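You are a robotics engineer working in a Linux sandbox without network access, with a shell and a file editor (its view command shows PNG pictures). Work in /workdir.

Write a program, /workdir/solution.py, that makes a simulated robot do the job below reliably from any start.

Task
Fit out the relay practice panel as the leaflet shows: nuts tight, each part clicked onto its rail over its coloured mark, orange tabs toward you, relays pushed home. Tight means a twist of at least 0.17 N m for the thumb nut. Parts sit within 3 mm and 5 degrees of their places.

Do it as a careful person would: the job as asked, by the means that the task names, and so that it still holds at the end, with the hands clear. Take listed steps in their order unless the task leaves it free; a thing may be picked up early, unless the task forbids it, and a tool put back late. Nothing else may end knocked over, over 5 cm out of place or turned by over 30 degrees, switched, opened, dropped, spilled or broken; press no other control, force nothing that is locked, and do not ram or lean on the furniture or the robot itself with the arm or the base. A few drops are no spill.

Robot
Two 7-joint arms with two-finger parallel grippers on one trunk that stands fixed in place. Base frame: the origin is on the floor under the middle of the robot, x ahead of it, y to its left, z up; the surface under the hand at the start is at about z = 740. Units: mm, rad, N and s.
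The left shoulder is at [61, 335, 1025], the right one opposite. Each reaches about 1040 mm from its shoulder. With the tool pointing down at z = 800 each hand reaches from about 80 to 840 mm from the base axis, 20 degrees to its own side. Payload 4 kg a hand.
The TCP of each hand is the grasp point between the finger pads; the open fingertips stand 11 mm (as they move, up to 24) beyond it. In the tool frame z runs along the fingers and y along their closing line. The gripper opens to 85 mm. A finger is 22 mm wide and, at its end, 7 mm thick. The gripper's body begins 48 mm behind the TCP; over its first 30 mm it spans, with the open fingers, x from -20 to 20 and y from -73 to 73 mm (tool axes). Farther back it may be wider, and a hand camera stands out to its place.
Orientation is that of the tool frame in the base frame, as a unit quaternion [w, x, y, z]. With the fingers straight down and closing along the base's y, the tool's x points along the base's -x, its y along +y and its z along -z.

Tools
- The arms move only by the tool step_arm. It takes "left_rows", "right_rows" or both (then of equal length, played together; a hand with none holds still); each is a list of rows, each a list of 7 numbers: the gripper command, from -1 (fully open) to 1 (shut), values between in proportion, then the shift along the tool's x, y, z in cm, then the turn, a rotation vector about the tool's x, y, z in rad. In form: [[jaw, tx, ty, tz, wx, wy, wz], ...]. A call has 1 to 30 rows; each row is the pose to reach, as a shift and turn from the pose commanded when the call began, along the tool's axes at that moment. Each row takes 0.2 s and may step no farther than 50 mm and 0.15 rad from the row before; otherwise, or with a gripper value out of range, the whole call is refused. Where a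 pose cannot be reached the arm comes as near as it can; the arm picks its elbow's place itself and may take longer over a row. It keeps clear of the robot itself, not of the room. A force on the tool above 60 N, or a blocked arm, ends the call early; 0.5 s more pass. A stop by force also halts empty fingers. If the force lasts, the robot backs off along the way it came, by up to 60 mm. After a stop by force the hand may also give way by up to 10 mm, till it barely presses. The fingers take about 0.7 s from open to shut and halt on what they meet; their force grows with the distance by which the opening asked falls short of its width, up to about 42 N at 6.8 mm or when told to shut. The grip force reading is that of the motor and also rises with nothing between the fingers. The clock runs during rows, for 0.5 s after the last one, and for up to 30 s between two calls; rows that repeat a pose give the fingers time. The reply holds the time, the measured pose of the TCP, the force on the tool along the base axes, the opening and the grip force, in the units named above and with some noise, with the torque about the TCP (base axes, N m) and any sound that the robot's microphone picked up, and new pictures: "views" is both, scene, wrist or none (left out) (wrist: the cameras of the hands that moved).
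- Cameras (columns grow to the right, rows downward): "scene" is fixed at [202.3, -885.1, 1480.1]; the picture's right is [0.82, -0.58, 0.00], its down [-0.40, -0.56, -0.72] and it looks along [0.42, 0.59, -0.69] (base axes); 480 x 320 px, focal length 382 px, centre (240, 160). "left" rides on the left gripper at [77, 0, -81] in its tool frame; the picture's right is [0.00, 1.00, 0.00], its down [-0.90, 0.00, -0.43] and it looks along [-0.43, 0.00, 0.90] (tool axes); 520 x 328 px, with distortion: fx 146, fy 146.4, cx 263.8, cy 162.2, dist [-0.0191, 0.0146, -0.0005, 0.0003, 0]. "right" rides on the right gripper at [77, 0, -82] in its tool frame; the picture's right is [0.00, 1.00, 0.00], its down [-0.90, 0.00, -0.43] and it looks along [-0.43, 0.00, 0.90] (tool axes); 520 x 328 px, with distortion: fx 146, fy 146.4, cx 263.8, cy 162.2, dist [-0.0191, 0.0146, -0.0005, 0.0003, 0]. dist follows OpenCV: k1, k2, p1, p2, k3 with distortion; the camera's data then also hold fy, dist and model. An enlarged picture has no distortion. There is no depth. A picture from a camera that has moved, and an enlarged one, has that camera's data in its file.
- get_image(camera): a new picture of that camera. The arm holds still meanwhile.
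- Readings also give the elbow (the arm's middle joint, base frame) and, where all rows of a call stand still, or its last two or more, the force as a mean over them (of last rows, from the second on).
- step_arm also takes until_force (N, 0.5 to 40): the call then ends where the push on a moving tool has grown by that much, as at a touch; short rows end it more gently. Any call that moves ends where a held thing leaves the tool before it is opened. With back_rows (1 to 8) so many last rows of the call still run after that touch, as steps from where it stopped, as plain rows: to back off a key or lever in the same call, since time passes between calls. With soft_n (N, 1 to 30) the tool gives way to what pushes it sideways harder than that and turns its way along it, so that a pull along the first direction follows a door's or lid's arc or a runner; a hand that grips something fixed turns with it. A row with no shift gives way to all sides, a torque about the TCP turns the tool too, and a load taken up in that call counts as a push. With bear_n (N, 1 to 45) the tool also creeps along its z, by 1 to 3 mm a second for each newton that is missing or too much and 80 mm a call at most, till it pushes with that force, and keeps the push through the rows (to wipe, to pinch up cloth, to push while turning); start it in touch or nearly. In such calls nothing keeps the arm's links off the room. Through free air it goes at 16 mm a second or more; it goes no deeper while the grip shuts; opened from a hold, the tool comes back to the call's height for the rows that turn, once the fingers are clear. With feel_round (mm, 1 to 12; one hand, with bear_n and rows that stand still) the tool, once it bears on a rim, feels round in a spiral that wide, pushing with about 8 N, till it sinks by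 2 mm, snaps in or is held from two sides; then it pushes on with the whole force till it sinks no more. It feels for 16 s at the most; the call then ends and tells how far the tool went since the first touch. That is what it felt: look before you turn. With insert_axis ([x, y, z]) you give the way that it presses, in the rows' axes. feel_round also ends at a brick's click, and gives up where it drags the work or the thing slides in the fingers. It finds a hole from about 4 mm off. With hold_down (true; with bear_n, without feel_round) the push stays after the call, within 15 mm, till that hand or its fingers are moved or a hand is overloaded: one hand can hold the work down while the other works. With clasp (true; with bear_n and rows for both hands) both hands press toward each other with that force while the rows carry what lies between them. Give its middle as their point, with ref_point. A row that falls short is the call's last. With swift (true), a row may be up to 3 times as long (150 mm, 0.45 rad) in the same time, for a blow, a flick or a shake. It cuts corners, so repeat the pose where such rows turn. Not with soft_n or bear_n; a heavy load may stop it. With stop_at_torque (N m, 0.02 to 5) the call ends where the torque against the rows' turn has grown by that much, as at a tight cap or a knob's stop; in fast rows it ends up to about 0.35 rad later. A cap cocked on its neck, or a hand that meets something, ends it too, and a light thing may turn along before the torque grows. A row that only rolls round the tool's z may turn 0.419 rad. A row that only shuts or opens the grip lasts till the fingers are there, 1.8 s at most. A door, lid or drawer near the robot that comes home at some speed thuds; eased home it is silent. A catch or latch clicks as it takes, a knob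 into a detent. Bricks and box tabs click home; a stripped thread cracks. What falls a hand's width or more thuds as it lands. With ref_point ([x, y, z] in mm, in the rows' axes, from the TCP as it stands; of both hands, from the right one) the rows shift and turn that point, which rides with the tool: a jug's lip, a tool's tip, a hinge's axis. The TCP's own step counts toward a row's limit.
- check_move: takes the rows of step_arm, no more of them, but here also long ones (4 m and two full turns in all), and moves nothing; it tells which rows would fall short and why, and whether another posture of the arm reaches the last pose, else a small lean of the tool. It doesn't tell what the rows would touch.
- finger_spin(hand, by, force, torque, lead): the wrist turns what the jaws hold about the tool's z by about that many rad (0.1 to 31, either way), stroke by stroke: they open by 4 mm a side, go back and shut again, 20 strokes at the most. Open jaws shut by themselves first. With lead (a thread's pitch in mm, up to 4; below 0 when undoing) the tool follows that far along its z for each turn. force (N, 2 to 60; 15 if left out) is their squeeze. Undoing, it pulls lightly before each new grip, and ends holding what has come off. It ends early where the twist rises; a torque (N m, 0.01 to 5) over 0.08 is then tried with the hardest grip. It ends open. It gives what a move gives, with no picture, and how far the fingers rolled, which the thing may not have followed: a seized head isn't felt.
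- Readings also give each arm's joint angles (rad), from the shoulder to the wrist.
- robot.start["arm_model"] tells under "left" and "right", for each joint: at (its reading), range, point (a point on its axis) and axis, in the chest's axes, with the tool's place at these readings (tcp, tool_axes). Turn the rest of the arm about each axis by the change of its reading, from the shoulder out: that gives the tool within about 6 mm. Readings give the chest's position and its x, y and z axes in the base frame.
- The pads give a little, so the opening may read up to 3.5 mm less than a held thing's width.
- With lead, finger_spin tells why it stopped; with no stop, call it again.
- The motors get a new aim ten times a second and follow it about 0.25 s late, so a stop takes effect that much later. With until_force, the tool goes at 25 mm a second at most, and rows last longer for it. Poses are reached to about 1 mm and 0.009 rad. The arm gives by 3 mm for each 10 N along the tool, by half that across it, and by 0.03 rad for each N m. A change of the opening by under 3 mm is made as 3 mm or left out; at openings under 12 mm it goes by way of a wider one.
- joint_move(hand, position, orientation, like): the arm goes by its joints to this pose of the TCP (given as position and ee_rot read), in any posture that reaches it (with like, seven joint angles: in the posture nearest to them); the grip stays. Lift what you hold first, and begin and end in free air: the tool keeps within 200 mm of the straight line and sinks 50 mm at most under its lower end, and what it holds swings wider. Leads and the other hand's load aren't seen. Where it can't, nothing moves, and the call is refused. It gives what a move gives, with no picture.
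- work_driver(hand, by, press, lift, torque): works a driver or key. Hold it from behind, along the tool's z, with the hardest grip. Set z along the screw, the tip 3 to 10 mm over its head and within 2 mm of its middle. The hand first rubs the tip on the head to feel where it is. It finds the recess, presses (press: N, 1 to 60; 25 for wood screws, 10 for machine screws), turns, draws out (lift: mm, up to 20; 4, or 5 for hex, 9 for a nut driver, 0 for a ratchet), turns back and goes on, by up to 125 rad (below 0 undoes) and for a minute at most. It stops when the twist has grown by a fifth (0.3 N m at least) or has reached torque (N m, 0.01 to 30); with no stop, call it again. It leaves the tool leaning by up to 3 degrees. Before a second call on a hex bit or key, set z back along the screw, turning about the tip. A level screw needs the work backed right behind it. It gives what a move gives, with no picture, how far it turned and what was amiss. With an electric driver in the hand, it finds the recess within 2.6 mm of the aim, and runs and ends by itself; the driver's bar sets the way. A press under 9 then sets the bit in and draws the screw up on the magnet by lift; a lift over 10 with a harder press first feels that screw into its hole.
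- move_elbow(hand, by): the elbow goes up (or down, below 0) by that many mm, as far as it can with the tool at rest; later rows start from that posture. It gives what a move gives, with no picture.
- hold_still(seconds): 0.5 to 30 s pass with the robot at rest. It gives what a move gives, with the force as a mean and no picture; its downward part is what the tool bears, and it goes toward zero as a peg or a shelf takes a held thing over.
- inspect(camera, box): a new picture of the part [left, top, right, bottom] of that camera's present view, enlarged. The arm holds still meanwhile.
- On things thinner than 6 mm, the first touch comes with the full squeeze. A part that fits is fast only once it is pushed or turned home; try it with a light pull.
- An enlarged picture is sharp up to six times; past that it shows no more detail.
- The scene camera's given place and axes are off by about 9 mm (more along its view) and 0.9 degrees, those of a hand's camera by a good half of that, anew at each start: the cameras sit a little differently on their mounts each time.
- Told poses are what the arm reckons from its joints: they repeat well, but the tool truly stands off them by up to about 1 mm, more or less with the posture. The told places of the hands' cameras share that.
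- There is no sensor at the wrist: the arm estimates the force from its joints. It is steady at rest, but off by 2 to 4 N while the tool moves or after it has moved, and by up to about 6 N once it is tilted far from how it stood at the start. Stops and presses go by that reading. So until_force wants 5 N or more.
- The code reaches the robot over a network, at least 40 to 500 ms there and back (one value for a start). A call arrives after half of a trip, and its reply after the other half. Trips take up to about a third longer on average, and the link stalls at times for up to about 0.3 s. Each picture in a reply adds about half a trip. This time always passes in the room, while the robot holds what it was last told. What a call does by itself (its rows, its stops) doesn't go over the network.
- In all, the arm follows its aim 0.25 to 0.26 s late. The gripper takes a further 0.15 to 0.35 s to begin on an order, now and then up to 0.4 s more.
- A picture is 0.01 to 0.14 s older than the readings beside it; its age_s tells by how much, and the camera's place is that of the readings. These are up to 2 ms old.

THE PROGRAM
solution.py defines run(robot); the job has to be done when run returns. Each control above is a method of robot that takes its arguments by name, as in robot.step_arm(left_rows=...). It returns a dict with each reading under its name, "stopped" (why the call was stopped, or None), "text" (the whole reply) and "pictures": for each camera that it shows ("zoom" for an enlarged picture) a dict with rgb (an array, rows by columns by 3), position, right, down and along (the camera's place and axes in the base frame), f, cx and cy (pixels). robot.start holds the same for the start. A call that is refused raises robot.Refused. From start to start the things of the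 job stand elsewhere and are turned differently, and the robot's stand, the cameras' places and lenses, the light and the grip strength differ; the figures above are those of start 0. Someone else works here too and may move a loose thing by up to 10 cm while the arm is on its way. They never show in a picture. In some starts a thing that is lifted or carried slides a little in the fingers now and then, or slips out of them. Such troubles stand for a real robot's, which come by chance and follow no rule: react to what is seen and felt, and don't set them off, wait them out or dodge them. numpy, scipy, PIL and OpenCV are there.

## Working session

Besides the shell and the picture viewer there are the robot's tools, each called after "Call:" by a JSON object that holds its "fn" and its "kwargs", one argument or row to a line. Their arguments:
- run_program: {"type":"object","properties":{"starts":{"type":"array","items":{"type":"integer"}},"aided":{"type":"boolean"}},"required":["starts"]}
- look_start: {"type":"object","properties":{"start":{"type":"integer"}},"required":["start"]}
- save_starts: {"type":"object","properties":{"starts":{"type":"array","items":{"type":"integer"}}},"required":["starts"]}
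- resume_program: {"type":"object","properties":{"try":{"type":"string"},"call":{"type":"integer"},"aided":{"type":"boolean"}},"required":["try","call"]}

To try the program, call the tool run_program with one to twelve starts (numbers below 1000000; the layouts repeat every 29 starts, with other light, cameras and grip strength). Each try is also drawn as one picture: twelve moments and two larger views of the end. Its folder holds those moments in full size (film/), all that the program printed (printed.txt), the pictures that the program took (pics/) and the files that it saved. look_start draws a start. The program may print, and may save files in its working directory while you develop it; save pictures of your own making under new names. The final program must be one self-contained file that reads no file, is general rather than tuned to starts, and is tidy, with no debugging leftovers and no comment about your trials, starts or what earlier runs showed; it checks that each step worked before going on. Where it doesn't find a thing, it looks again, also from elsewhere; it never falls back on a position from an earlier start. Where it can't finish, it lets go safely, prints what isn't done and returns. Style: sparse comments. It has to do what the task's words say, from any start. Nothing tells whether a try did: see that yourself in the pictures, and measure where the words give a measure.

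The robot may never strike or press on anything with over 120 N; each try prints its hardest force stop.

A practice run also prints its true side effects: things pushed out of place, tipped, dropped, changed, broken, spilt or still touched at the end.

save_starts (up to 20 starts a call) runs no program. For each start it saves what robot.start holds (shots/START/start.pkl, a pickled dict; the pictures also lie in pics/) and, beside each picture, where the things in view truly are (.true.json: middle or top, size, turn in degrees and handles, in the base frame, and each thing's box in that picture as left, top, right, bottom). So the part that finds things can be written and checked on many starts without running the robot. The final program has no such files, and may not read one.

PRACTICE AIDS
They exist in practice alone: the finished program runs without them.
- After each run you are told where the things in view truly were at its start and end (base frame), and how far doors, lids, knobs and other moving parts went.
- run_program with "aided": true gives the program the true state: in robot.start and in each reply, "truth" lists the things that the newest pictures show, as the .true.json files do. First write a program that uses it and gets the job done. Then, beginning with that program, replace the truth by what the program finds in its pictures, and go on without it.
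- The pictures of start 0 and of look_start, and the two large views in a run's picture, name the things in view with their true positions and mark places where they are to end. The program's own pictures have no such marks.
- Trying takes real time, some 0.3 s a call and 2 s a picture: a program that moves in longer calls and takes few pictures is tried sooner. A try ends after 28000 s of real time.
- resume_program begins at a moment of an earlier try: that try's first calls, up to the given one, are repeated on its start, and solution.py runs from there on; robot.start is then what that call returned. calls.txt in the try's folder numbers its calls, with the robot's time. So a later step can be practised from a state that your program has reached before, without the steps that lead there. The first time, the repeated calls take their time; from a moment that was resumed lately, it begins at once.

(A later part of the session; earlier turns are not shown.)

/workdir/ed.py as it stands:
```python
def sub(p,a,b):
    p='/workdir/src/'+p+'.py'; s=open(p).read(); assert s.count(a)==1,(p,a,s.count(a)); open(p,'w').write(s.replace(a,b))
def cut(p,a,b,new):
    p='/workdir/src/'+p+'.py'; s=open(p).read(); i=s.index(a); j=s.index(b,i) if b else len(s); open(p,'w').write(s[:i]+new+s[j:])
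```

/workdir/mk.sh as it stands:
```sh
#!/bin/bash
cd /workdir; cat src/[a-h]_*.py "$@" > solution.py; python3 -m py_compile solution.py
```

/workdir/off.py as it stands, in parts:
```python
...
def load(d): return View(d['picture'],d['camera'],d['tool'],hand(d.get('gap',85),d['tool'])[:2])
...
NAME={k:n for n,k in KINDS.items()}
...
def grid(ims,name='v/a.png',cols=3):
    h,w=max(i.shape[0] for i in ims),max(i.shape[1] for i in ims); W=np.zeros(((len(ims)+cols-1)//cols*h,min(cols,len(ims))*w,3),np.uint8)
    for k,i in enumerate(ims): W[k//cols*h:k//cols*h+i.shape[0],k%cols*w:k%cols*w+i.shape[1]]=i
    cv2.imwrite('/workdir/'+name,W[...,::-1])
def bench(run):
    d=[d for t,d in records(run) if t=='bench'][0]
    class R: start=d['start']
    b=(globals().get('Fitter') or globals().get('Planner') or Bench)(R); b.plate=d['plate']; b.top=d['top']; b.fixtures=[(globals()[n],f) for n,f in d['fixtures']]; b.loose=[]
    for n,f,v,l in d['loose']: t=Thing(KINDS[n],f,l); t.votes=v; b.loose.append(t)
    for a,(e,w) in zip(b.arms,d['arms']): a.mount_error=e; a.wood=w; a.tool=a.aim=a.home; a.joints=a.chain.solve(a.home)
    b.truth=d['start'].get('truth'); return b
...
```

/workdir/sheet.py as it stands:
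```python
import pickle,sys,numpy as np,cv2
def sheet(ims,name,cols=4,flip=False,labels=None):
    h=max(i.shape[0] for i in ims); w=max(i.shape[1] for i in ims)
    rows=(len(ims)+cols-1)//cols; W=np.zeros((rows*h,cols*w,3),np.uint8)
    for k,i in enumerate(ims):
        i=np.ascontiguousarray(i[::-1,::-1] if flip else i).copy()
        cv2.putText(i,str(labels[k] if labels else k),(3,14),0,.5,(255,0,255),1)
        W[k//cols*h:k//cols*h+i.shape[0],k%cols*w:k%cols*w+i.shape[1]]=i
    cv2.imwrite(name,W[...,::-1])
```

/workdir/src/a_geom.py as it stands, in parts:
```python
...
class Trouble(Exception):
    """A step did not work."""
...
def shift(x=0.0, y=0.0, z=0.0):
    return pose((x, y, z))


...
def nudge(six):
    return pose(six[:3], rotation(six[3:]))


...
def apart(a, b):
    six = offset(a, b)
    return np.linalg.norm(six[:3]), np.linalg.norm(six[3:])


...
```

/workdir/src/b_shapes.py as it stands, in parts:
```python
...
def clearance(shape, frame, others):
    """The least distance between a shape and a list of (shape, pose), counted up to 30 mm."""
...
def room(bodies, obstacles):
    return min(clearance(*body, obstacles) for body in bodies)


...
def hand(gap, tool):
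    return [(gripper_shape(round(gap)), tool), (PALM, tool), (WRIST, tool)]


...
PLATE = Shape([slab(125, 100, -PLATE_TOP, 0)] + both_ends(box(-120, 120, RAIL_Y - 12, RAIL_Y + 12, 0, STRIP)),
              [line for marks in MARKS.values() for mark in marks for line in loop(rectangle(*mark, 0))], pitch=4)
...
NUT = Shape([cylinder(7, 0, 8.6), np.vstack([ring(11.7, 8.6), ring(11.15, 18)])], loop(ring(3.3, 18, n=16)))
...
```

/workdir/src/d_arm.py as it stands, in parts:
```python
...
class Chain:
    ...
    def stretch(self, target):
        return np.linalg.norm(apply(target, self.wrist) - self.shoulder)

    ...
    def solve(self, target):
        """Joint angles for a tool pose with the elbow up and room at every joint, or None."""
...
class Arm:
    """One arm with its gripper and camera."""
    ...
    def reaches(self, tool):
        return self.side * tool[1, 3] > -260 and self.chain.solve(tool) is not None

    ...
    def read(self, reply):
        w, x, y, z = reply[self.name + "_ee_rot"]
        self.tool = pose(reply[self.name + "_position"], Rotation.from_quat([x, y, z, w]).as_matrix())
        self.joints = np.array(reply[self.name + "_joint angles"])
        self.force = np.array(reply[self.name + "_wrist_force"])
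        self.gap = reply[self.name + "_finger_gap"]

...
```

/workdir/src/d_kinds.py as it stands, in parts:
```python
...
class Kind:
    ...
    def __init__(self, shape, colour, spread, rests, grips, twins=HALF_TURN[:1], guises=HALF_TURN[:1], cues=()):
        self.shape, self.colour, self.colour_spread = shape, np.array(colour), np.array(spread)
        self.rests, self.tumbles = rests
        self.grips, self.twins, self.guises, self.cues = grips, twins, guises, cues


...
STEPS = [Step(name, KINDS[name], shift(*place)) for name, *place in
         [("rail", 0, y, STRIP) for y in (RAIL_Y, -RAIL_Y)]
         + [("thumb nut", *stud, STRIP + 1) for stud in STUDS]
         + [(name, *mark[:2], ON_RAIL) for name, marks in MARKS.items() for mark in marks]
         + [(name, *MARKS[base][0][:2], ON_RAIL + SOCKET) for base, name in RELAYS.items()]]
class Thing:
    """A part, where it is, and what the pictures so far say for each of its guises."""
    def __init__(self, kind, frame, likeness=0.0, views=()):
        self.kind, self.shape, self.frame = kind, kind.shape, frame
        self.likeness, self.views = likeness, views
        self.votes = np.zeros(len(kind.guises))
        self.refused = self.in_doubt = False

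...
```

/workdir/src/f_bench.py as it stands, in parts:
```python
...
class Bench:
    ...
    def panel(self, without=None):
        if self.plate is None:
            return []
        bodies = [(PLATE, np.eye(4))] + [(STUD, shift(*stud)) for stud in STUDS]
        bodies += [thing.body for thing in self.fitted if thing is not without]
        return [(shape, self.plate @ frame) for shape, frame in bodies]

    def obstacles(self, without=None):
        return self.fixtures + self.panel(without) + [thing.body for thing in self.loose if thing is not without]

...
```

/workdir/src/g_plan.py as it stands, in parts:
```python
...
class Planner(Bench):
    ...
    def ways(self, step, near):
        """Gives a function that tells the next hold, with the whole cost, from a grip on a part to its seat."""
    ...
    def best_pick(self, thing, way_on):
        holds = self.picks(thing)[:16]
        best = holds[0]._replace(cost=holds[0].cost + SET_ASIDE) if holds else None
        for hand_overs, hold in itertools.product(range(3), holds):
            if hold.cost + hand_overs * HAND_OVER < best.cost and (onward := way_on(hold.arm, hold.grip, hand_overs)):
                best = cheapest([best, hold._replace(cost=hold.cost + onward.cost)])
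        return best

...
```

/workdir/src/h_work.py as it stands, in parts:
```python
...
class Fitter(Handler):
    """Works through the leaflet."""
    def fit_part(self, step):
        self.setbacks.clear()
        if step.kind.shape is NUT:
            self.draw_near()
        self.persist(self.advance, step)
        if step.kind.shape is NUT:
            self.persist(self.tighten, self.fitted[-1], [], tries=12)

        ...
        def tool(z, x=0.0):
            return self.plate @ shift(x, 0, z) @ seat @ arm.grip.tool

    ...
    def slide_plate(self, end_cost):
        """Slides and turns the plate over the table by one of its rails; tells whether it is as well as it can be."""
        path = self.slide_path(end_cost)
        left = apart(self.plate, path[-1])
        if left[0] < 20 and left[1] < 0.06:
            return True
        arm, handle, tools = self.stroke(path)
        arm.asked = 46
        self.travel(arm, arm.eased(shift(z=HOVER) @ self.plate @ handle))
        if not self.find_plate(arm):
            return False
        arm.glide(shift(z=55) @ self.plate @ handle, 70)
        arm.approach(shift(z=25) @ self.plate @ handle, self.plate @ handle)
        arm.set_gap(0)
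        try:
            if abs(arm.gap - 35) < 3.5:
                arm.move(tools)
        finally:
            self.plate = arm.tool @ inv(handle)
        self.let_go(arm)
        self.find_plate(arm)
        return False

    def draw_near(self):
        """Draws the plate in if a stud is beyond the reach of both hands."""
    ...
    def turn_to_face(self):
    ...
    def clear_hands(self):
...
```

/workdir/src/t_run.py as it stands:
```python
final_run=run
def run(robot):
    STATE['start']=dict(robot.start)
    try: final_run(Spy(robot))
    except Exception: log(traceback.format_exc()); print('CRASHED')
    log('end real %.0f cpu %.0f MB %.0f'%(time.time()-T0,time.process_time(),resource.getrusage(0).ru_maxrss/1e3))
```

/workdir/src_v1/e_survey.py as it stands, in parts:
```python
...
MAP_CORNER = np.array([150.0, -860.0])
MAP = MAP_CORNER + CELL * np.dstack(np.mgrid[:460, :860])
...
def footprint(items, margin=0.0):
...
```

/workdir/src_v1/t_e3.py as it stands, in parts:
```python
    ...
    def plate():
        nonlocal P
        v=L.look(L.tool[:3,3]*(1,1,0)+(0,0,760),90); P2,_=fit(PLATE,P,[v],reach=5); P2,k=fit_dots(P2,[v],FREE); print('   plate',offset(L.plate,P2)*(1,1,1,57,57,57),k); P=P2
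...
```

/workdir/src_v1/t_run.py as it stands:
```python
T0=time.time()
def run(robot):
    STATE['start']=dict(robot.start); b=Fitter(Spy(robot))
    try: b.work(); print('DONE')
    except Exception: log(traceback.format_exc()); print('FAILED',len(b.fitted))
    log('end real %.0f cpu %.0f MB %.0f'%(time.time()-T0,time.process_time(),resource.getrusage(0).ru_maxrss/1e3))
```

```bash
cd /workdir && cat > dry.py <<'E'
exec(open('off.py').read())
import os,traceback
short=lambda k:''.join(w[:2] for w in NAME[k].split())
OUT=[]; S=dict(rows=0)
def call(a,c,**k):
    r=dict(stopped=None,text='snap')
    if c=='step_arm':
        last=a.aim
        for row in k[a.name+'_rows']:
            p=a.aim@nudge(np.array(row[1:])*(10,10,10,1,1,1)); d=apart(last,p); last=p; S['rows']+=1
            if d[0]>50 or d[1]>.15: OUT.append('STEP!')
        a.tool=p
        if k.get('until_force')==6: a.tool=shift(z=9)@p; r['stopped']='touch'
        j=a.chain.solve(a.tool); a.joints=a.joints if j is None else j
        a.gap=a.asked or S['w']
    if c=='finger_spin': r['stopped']='rose to the torque'
    return r
Arm.call=call; Arm.look=lambda *a,**k:None; Arm.swing=lambda a,t:None
fit=lambda s,g,*a,**k:(g,.7); fit_in_hand=lambda s,g,v:(g,.7); track_plate=lambda s,v,g:g; is_gone=lambda *a:False; Thing.orient=lambda *a:False
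t_=Fitter.take
def take(b,a,t,g): S['w']=g.width; t_(b,a,t,g)
Fitter.take=take
p_=Fitter.pick
def pick(b,t,h): OUT.append('%s:%s%.0f'%(short(t.kind),h.arm.name[0],h.cost)); p_(b,t,h)
Fitter.pick=pick
s_=Fitter.stroke
def stroke(b,path):
    S['w']=35; x=s_(b,path); obs=b.fixtures+[t.body for t in b.loose]; OUT.append('[slide %d/%d room %.0f]'%(len(x[2]),len(path),min(clearance(PLATE,p,obs) for p in path))); return x
Fitter.stroke=stroke
l_=Fitter.lay_down
def lay(b,a,w):
    h=l_(b,a,w); OUT.append('ASIDE')
    if h: S['aside']=Thing(a.load.kind,h.frame)
    return h
Fitter.lay_down=lay
def search(b,p):
    if 'aside' in S: b.loose.append(S.pop('aside'))
Fitter.search=search
def ti(s,*a): OUT.append('<%s>'%a[0]); Exception.__init__(s,*a)
Trouble.__init__=ti
for r in sys.argv[1:]:
    b=bench(os.path.basename(r)); OUT.clear(); t0=time.time(); S['rows']=0
    try:
        for st in STEPS:
            if any(t.kind is st.kind for t in b.loose): b.fit_part(st)
            else: b.fitted.append(Thing(st.kind,st.seat))
        b.turn_to_face(); b.clear_hands()
    except Trouble: OUT.append('FAILED')
    print(r[9:],'%.0fs %d rows'%(time.time()-t0,S['rows']),' '.join(k for k,_ in itertools.groupby(OUT))[:600],flush=True)
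E
export OMP_NUM_THREADS=1; (python3 dry.py runs/019_start{0,3,4,5,6,20} > v/d1.txt 2>&1 & python3 dry.py runs/019_start{7,8,10,11,26} runs/020_start9 > v/d2.txt 2>&1; wait); cat v/d1.txt v/d2.txt
```

```text
start0 37s 2242 rows ra:l1 thnu:l2 thnu:l13 ASIDE thnu:r2 cibr:l0 <the part does not go home> ASIDE cibr:l0 <the part does not go home> ASIDE cibr:l0 <the part does not go home> ASIDE cibr:l0 <the part does not go home> ASIDE cibr:l0 <the part does not go home> ASIDE cibr:l0 <the part does not go home> ASIDE cibr:l0 <the part does not go home> ASIDE cibr:l0 <the part does not go home> ASIDE <the part does not go home> FAILED
start3 225s 1077 rows ra:l1 thnu:l2 thnu:l12 ASIDE thnu:l12 ASIDE thnu:l12 ASIDE thnu:l12 ASIDE thnu:l12 ASIDE thnu:l12 ASIDE thnu:l12 ASIDE thnu:l12 ASIDE thnu:l12 ASIDE thnu:l12 ASIDE thnu:l12 ASIDE thnu:l12 ASIDE <it did not work> FAILED
start4 36s 2581 rows ra:l1 thnu:l2 cibr:l0 <the part does not go home> ASIDE cibr:r0 <the part does not go home> ASIDE cibr:r0 <the part does not go home> ASIDE cibr:r0 <the part does not go home> ASIDE cibr:r0 <the part does not go home> ASIDE cibr:r0 <the part does not go home> ASIDE cibr:r0 <the part does not go home> ASIDE cibr:r0 <the part does not go home> ASIDE <the part does not go home> FAILED
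start5 26s 2456 rows ra:l1 thnu:l2 cibr:r0 <the part does not go home> ASIDE cibr:l0 <the part does not go home> ASIDE cibr:r0 <the part does not go home> ASIDE cibr:l0 <the part does not go home> ASIDE cibr:r0 <the part does not go home> ASIDE cibr:l0 <the part does not go home> ASIDE cibr:r0 <the part does not go home> ASIDE cibr:l0 <the part does not go home> ASIDE <the part does not go home> FAILED
start6 42s 2845 rows ra:r3 ra:l1 thnu:l2 thnu:r2 thnu:r10 cibr:l2 <the part does not go home> ASIDE cibr:r1 <the part does not go home> ASIDE cibr:r1 <the part does not go home> ASIDE cibr:r1 <the part does not go home> ASIDE cibr:r1 <the part does not go home> ASIDE cibr:r1 <the part does not go home> ASIDE cibr:r1 <the part does not go home> ASIDE cibr:r1 <the part does not go home> ASIDE <the part does not go home> FAILED
start20 44s 2773 rows ra:l1 ra:r4 [slide 9/9 room 20] thnu:l12 ASIDE thnu:r2 thnu:l12 ASIDE thnu:r2 thnu:l2 thnu:l9 cibr:l5 <the part does not go home> ASIDE cibr:r0 <the part does not go home> ASIDE cibr:r0 <the part does not go home> ASIDE cibr:r0 <the part does not go home> ASIDE cibr:r0 <the part does not go home> ASIDE cibr:r0 <the part does not go home> ASIDE cibr:r0 <the part does not go home> ASIDE cibr:r0 <the part does not go home> ASIDE <the part does not go home> FAILED
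start7 32s 2712 rows ra:l1 thnu:l2 cibr:l0 <the part does not go home> ASIDE cibr:l0 <the part does not go home> ASIDE cibr:l0 <the part does not go home> ASIDE cibr:l0 <the part does not go home> ASIDE cibr:l0 <the part does not go home> ASIDE cibr:l0 <the part does not go home> ASIDE cibr:l0 <the part does not go home> ASIDE cibr:l0 <the part does not go home> ASIDE <the part does not go home> FAILED
start8 32s 2506 rows ra:l1 thnu:r2 thnu:l2 cibr:l0 <the part does not go home> ASIDE cibr:r0 <the part does not go home> ASIDE cibr:r0 <the part does not go home> ASIDE cibr:r0 <the part does not go home> ASIDE cibr:r0 <the part does not go home> ASIDE cibr:r0 <the part does not go home> ASIDE cibr:r0 <the part does not go home> ASIDE cibr:r0 <the part does not go home> ASIDE <the part does not go home> FAILED
start10 31s 2279 rows ra:l1 thnu:l2 cibr:l0 <the part does not go home> ASIDE cibr:l0 <the part does not go home> ASIDE cibr:l0 <the part does not go home> ASIDE cibr:l0 <the part does not go home> ASIDE cibr:l0 <the part does not go home> ASIDE cibr:l0 <the part does not go home> ASIDE cibr:l0 <the part does not go home> ASIDE cibr:l0 <the part does not go home> ASIDE <the part does not go home> FAILED
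start11 50s 1589 rows ra:l1 [slide 15/15 room 5] thnu:l2 eaba:l0 ASIDE cibr:l0 ASIDE clre:l0 ASIDE nablba:l0 ASIDE grbl:l0 ASIDE grbl:r0 ASIDE rebl:r1 ASIDE wiblba:r0 ASIDE clre:r1 ASIDE blba:r0 ASIDE grba:r0 ASIDE blbl:r0 ASIDE <it did not work> FAILED
start26 51s 2837 rows ra:l1 thnu:l2 thnu:l9 cibr:l0 <the part does not go home> ASIDE cibr:l0 <the part does not go home> ASIDE cibr:l0 <the part does not go home> ASIDE cibr:l0 <the part does not go home> ASIDE cibr:l0 <the part does not go home> ASIDE cibr:l0 <the part does not go home> ASIDE cibr:l0 <the part does not go home> ASIDE cibr:l0 <the part does not go home> ASIDE <the part does not go home> FAILED
start9 35s 2415 rows ra:l1 thnu:l2 cibr:l0 <the part does not go home> ASIDE cibr:r0 <the part does not go home> ASIDE cibr:r0 <the part does not go home> ASIDE cibr:r0 <the part does not go home> ASIDE cibr:r0 <the part does not go home> ASIDE cibr:r0 <the part does not go home> ASIDE cibr:r0 <the part does not go home> ASIDE cibr:r0 <the part does not go home> ASIDE <the part does not go home> FAILED
```

```bash
cd /workdir && sed -i "s/    r=dict(stopped=None,text='snap')/    r=dict(stopped=None,text='snap'); a.clicked=True/" dry.py && sed -i 's/if left\[0\] < 20 and left\[1\] < 0.06/if left[0] < 5 and left[1] < 0.05/' src/h_work.py && cat > h11.py <<'E'
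from off import *
ims=[]
for r in sys.argv[1:]:
    b=bench(r); im=np.full(MAP.shape[:2]+(3,),60,np.uint8); im[b.top]=(200,180,140)
    im[footprint(b.fixtures)]=(200,100,150); im[footprint(b.panel())]=(255,255,255)
    for t in b.loose: im[footprint([t.body])]=(255,200,0) if t.shape is NUT else (0,0,200) if pin_cue in t.kind.cues else (0,0,0)
    for a in b.arms: cv2.circle(im,tuple(((a.chain.shoulder[:2]-MAP_CORNER)[::-1]/2).astype(int)),355,(255,0,0),1)
    im=im[::-1,::-1][:,70:-70].copy(); cv2.putText(im,r,(5,20),0,.6,(255,255,0),2); ims.append(im)
grid(ims,cols=2)
E
python3 h11.py 019_start3 019_start11 019_start20 019_start6
```

```text
(no output)
```

View /workdir/v/a.png

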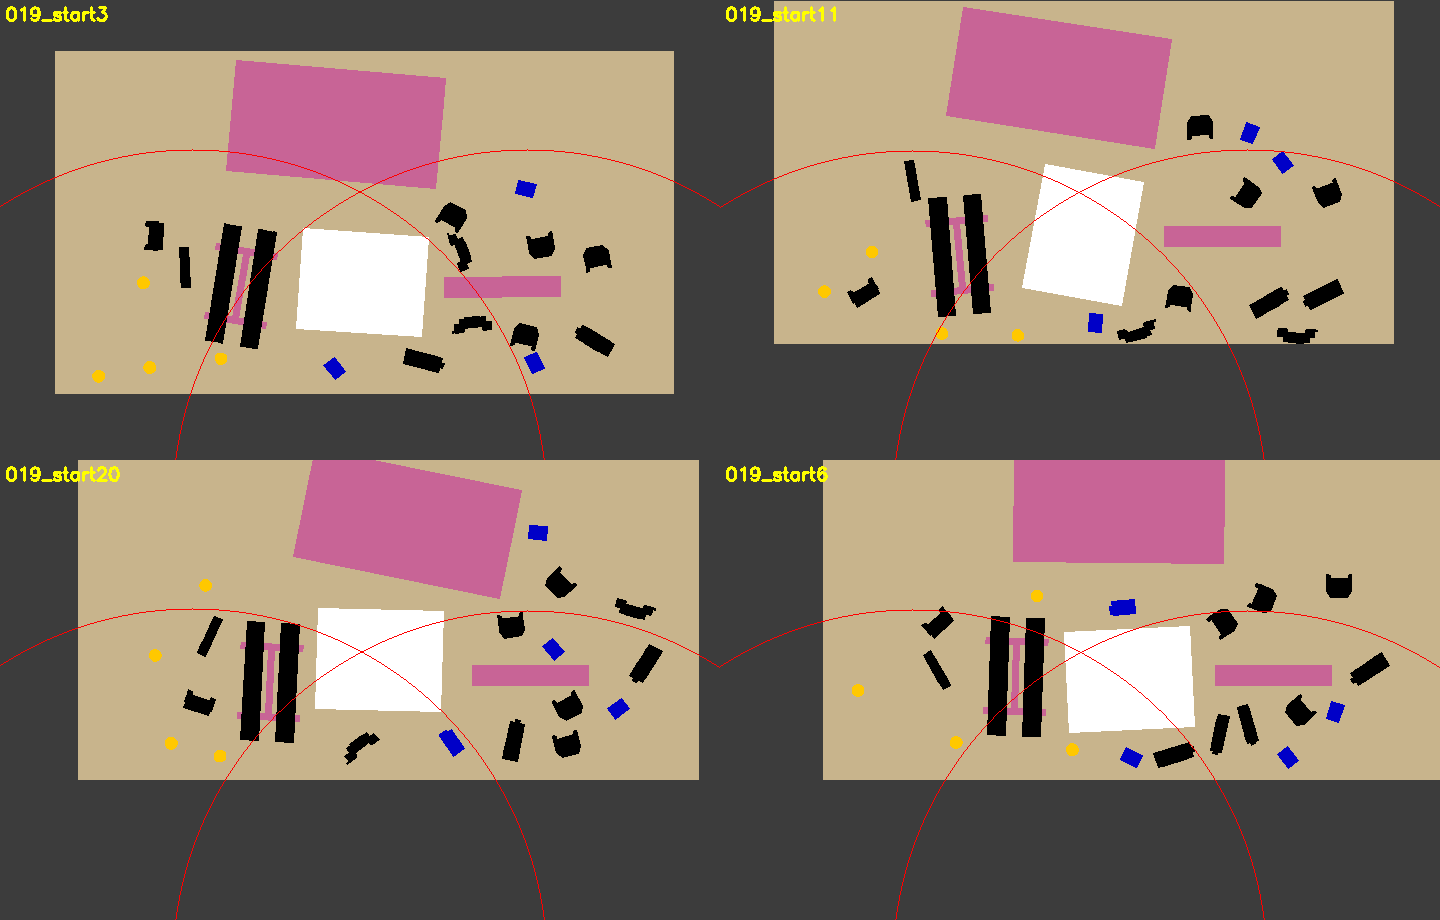

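```bash
cd /workdir && cat > h12.py <<'E'
import sys; A=sys.argv[1:]; sys.argv=sys.argv[:1]
exec(open('dry.py').read())
for r in A:
    b=bench(r); OUT.clear()
    for st in STEPS[:6]:
        if st.kind.shape is NUT:
            b.draw_near(); th=[t for t in b.loose if t.kind is st.kind]; w=b.ways(st,th[0].middle); o=[b.best_pick(t,w) for t in th]
            if not any(h and h.cost<12 for h in o):
                seat=b.plate@st.seat; print(r,OUT,'stud',seat[:3,3],[(t.middle,h and h.cost) for t,h in zip(th,o)])
                for a in b.arms:
                    for g in [g for g in st.kind.grips if g.cost==0 and g.tool[2,2]<-.9][:12:3]:
                        for F in (seat,th[0].frame):
                            t=F@g.tool; print('   ',a.name,'%.0f %.0f'%(a.chain.stretch(t),a.chain.stretch(shift(z=55)@t)),a.reaches(t),'%.1f'%room(hand(32,t),b.obstacles(th[0])),end=' |')
                        print()
                break
        b.fit_part(st)
E
export OMP_NUM_THREADS=1; python3 h12.py 019_start3 019_start11
```

```text
(no output)
```

```bash
cd /workdir && export OMP_NUM_THREADS=1; (python3 dry.py runs/019_start{0,3,4,5,6,20} > v/d1.txt 2>&1 & python3 dry.py runs/019_start{7,8,10,11,26} runs/020_start9 > v/d2.txt 2>&1; wait); cat v/d1.txt v/d2.txt | cut -c1-420
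```

```text
start0 59s 3304 rows ra:l1 thnu:l2 thnu:l13 ASIDE thnu:r2 cibr:l0 eaba:l3 rebl:r3 grbl:r4 grbl:r6 blbl:r8 nablba:r5 blba:r3 wiblba:r5 grba:r1 clre:r3 clre:r5 amre:r3 ti:r4 [slide 29/29 room 5]
start3 51s 2993 rows ra:l1 thnu:l2 cibr:l0 eaba:l3 rebl:r4 grbl:r4 grbl:r6 blbl:r4 nablba:r3 blba:r3 wiblba:l0 grba:r1 clre:r3 amre:l3 [slide 5/5 room 30]
start4 65s 3115 rows ra:l1 thnu:l2 cibr:l0 eaba:l3 rebl:r5 grbl:l4 grbl:r4 blbl:l4 nablba:l3 blba:r3 wiblba:r0 grba:r1 clre:l3 clre:r3 amre:l3 ti:r3
start5 49s 2781 rows ra:l1 thnu:l2 cibr:l0 eaba:l3 rebl:l3 grbl:r4 blbl:r4 nablba:l3 blba:r3 wiblba:l0 grba:r1 clre:r3 clre:l4 amre:r3
start6 86s 3180 rows ra:r3 ra:l1 thnu:l2 thnu:r2 thnu:r10 cibr:l2 eaba:l4 rebl:r5 grbl:r8 grbl:r9 blbl:r9 nablba:r0 blba:r0 wiblba:r0 grba:r1 clre:r3 amre:l3 ti:r12
start20 80s 4031 rows ra:l1 ra:r4 [slide 9/9 room 20] thnu:l12 ASIDE thnu:r2 thnu:l12 ASIDE thnu:r2 thnu:l2 thnu:l9 cibr:l5 eaba:l3 rebl:r6 grbl:r4 grbl:r5 blbl:r5 <the right arm does not reach> blbl:r6 nablba:l4 blba:r9 wiblba:r6 grba:r3 clre:r7 ti:r0 ASIDE amre:r0 ASIDE ti:r0 ASIDE amre:r0 ASIDE ti:r0 ASIDE amre:l0 ASIDE ti:r0 ASIDE amre:l0 ASIDE ti:r0 ASIDE amre:l0 ASIDE ti:r0 ASIDE amre:l0 ASIDE <it did not work>
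start7 73s 3436 rows ra:l1 thnu:l2 cibr:l0 eaba:l3 rebl:r3 grbl:l4 grbl:l5 blbl:r6 nablba:r3 blba:r3 wiblba:r3 grba:l1 clre:r3 clre:r5 amre:r3 ti:r3 [slide 41/41 room 5]
start8 69s 3154 rows ra:l1 thnu:r2 thnu:l2 cibr:l0 eaba:l3 rebl:r3 grbl:r4 blbl:r4 nablba:r3 blba:r3 wiblba:r0 grba:l1 clre:r3 amre:r3 ti:r3 [slide 46/46 room 5]
start10 50s 3150 rows ra:l1 thnu:l2 cibr:l0 eaba:l3 rebl:r3 grbl:r4 blbl:r4 nablba:l3 blba:l3 wiblba:r0 grba:r1 clre:l3 clre:r4 amre:l3
start11 54s 3146 rows ra:l1 [slide 15/15 room 5] thnu:l2 thnu:r2 cibr:l0 eaba:l4 rebl:r4 grbl:l4 grbl:r4 blbl:r4 nablba:l3 blba:r3 wiblba:r0 grba:r1 clre:l3 clre:r4 amre:r9 [slide 22/22 room 10]
start26 77s 3241 rows ra:l1 thnu:l2 thnu:l9 cibr:l0 eaba:l3 rebl:r3 grbl:r4 grbl:r5 blbl:l4 nablba:l3 blba:r3 wiblba:r3 grba:r1 clre:r3 amre:r10 ti:l3 [slide 42/42 room 16]
start9 62s 3045 rows ra:l1 thnu:l2 cibr:l0 eaba:l3 rebl:r3 grbl:r4 grbl:r5 blbl:l4 nablba:l3 blba:l3 wiblba:l0 grba:r1 clre:l3 clre:r3 amre:r5 ti:r3 [slide 23/23 room 5]
```

```bash
cd /workdir && export OMP_NUM_THREADS=1; sed 's/exec(open(.dry.py.).read())/exec(open("dry.py").read().replace("; a.clicked=True",""))/' h12.py > h13.py; python3 h13.py 019_start3 019_start11; echo ---; sed -i 's/if left\[0\] < 5 and/if left[0] < 20 and/' src/h_work.py;  python3 h12.py 019_start3 019_start11; sed -i 's/if left\[0\] < 20 and/if left[0] < 5 and/' src/h_work.py
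```

```text
---
```

```bash
cd /workdir
./mk.sh src/t_log.py src/t_run.py; free -m | head -2
```

```text
               total        used        free      shared  buff/cache   available
Mem:            3984         356        3192          13         665        3628
```

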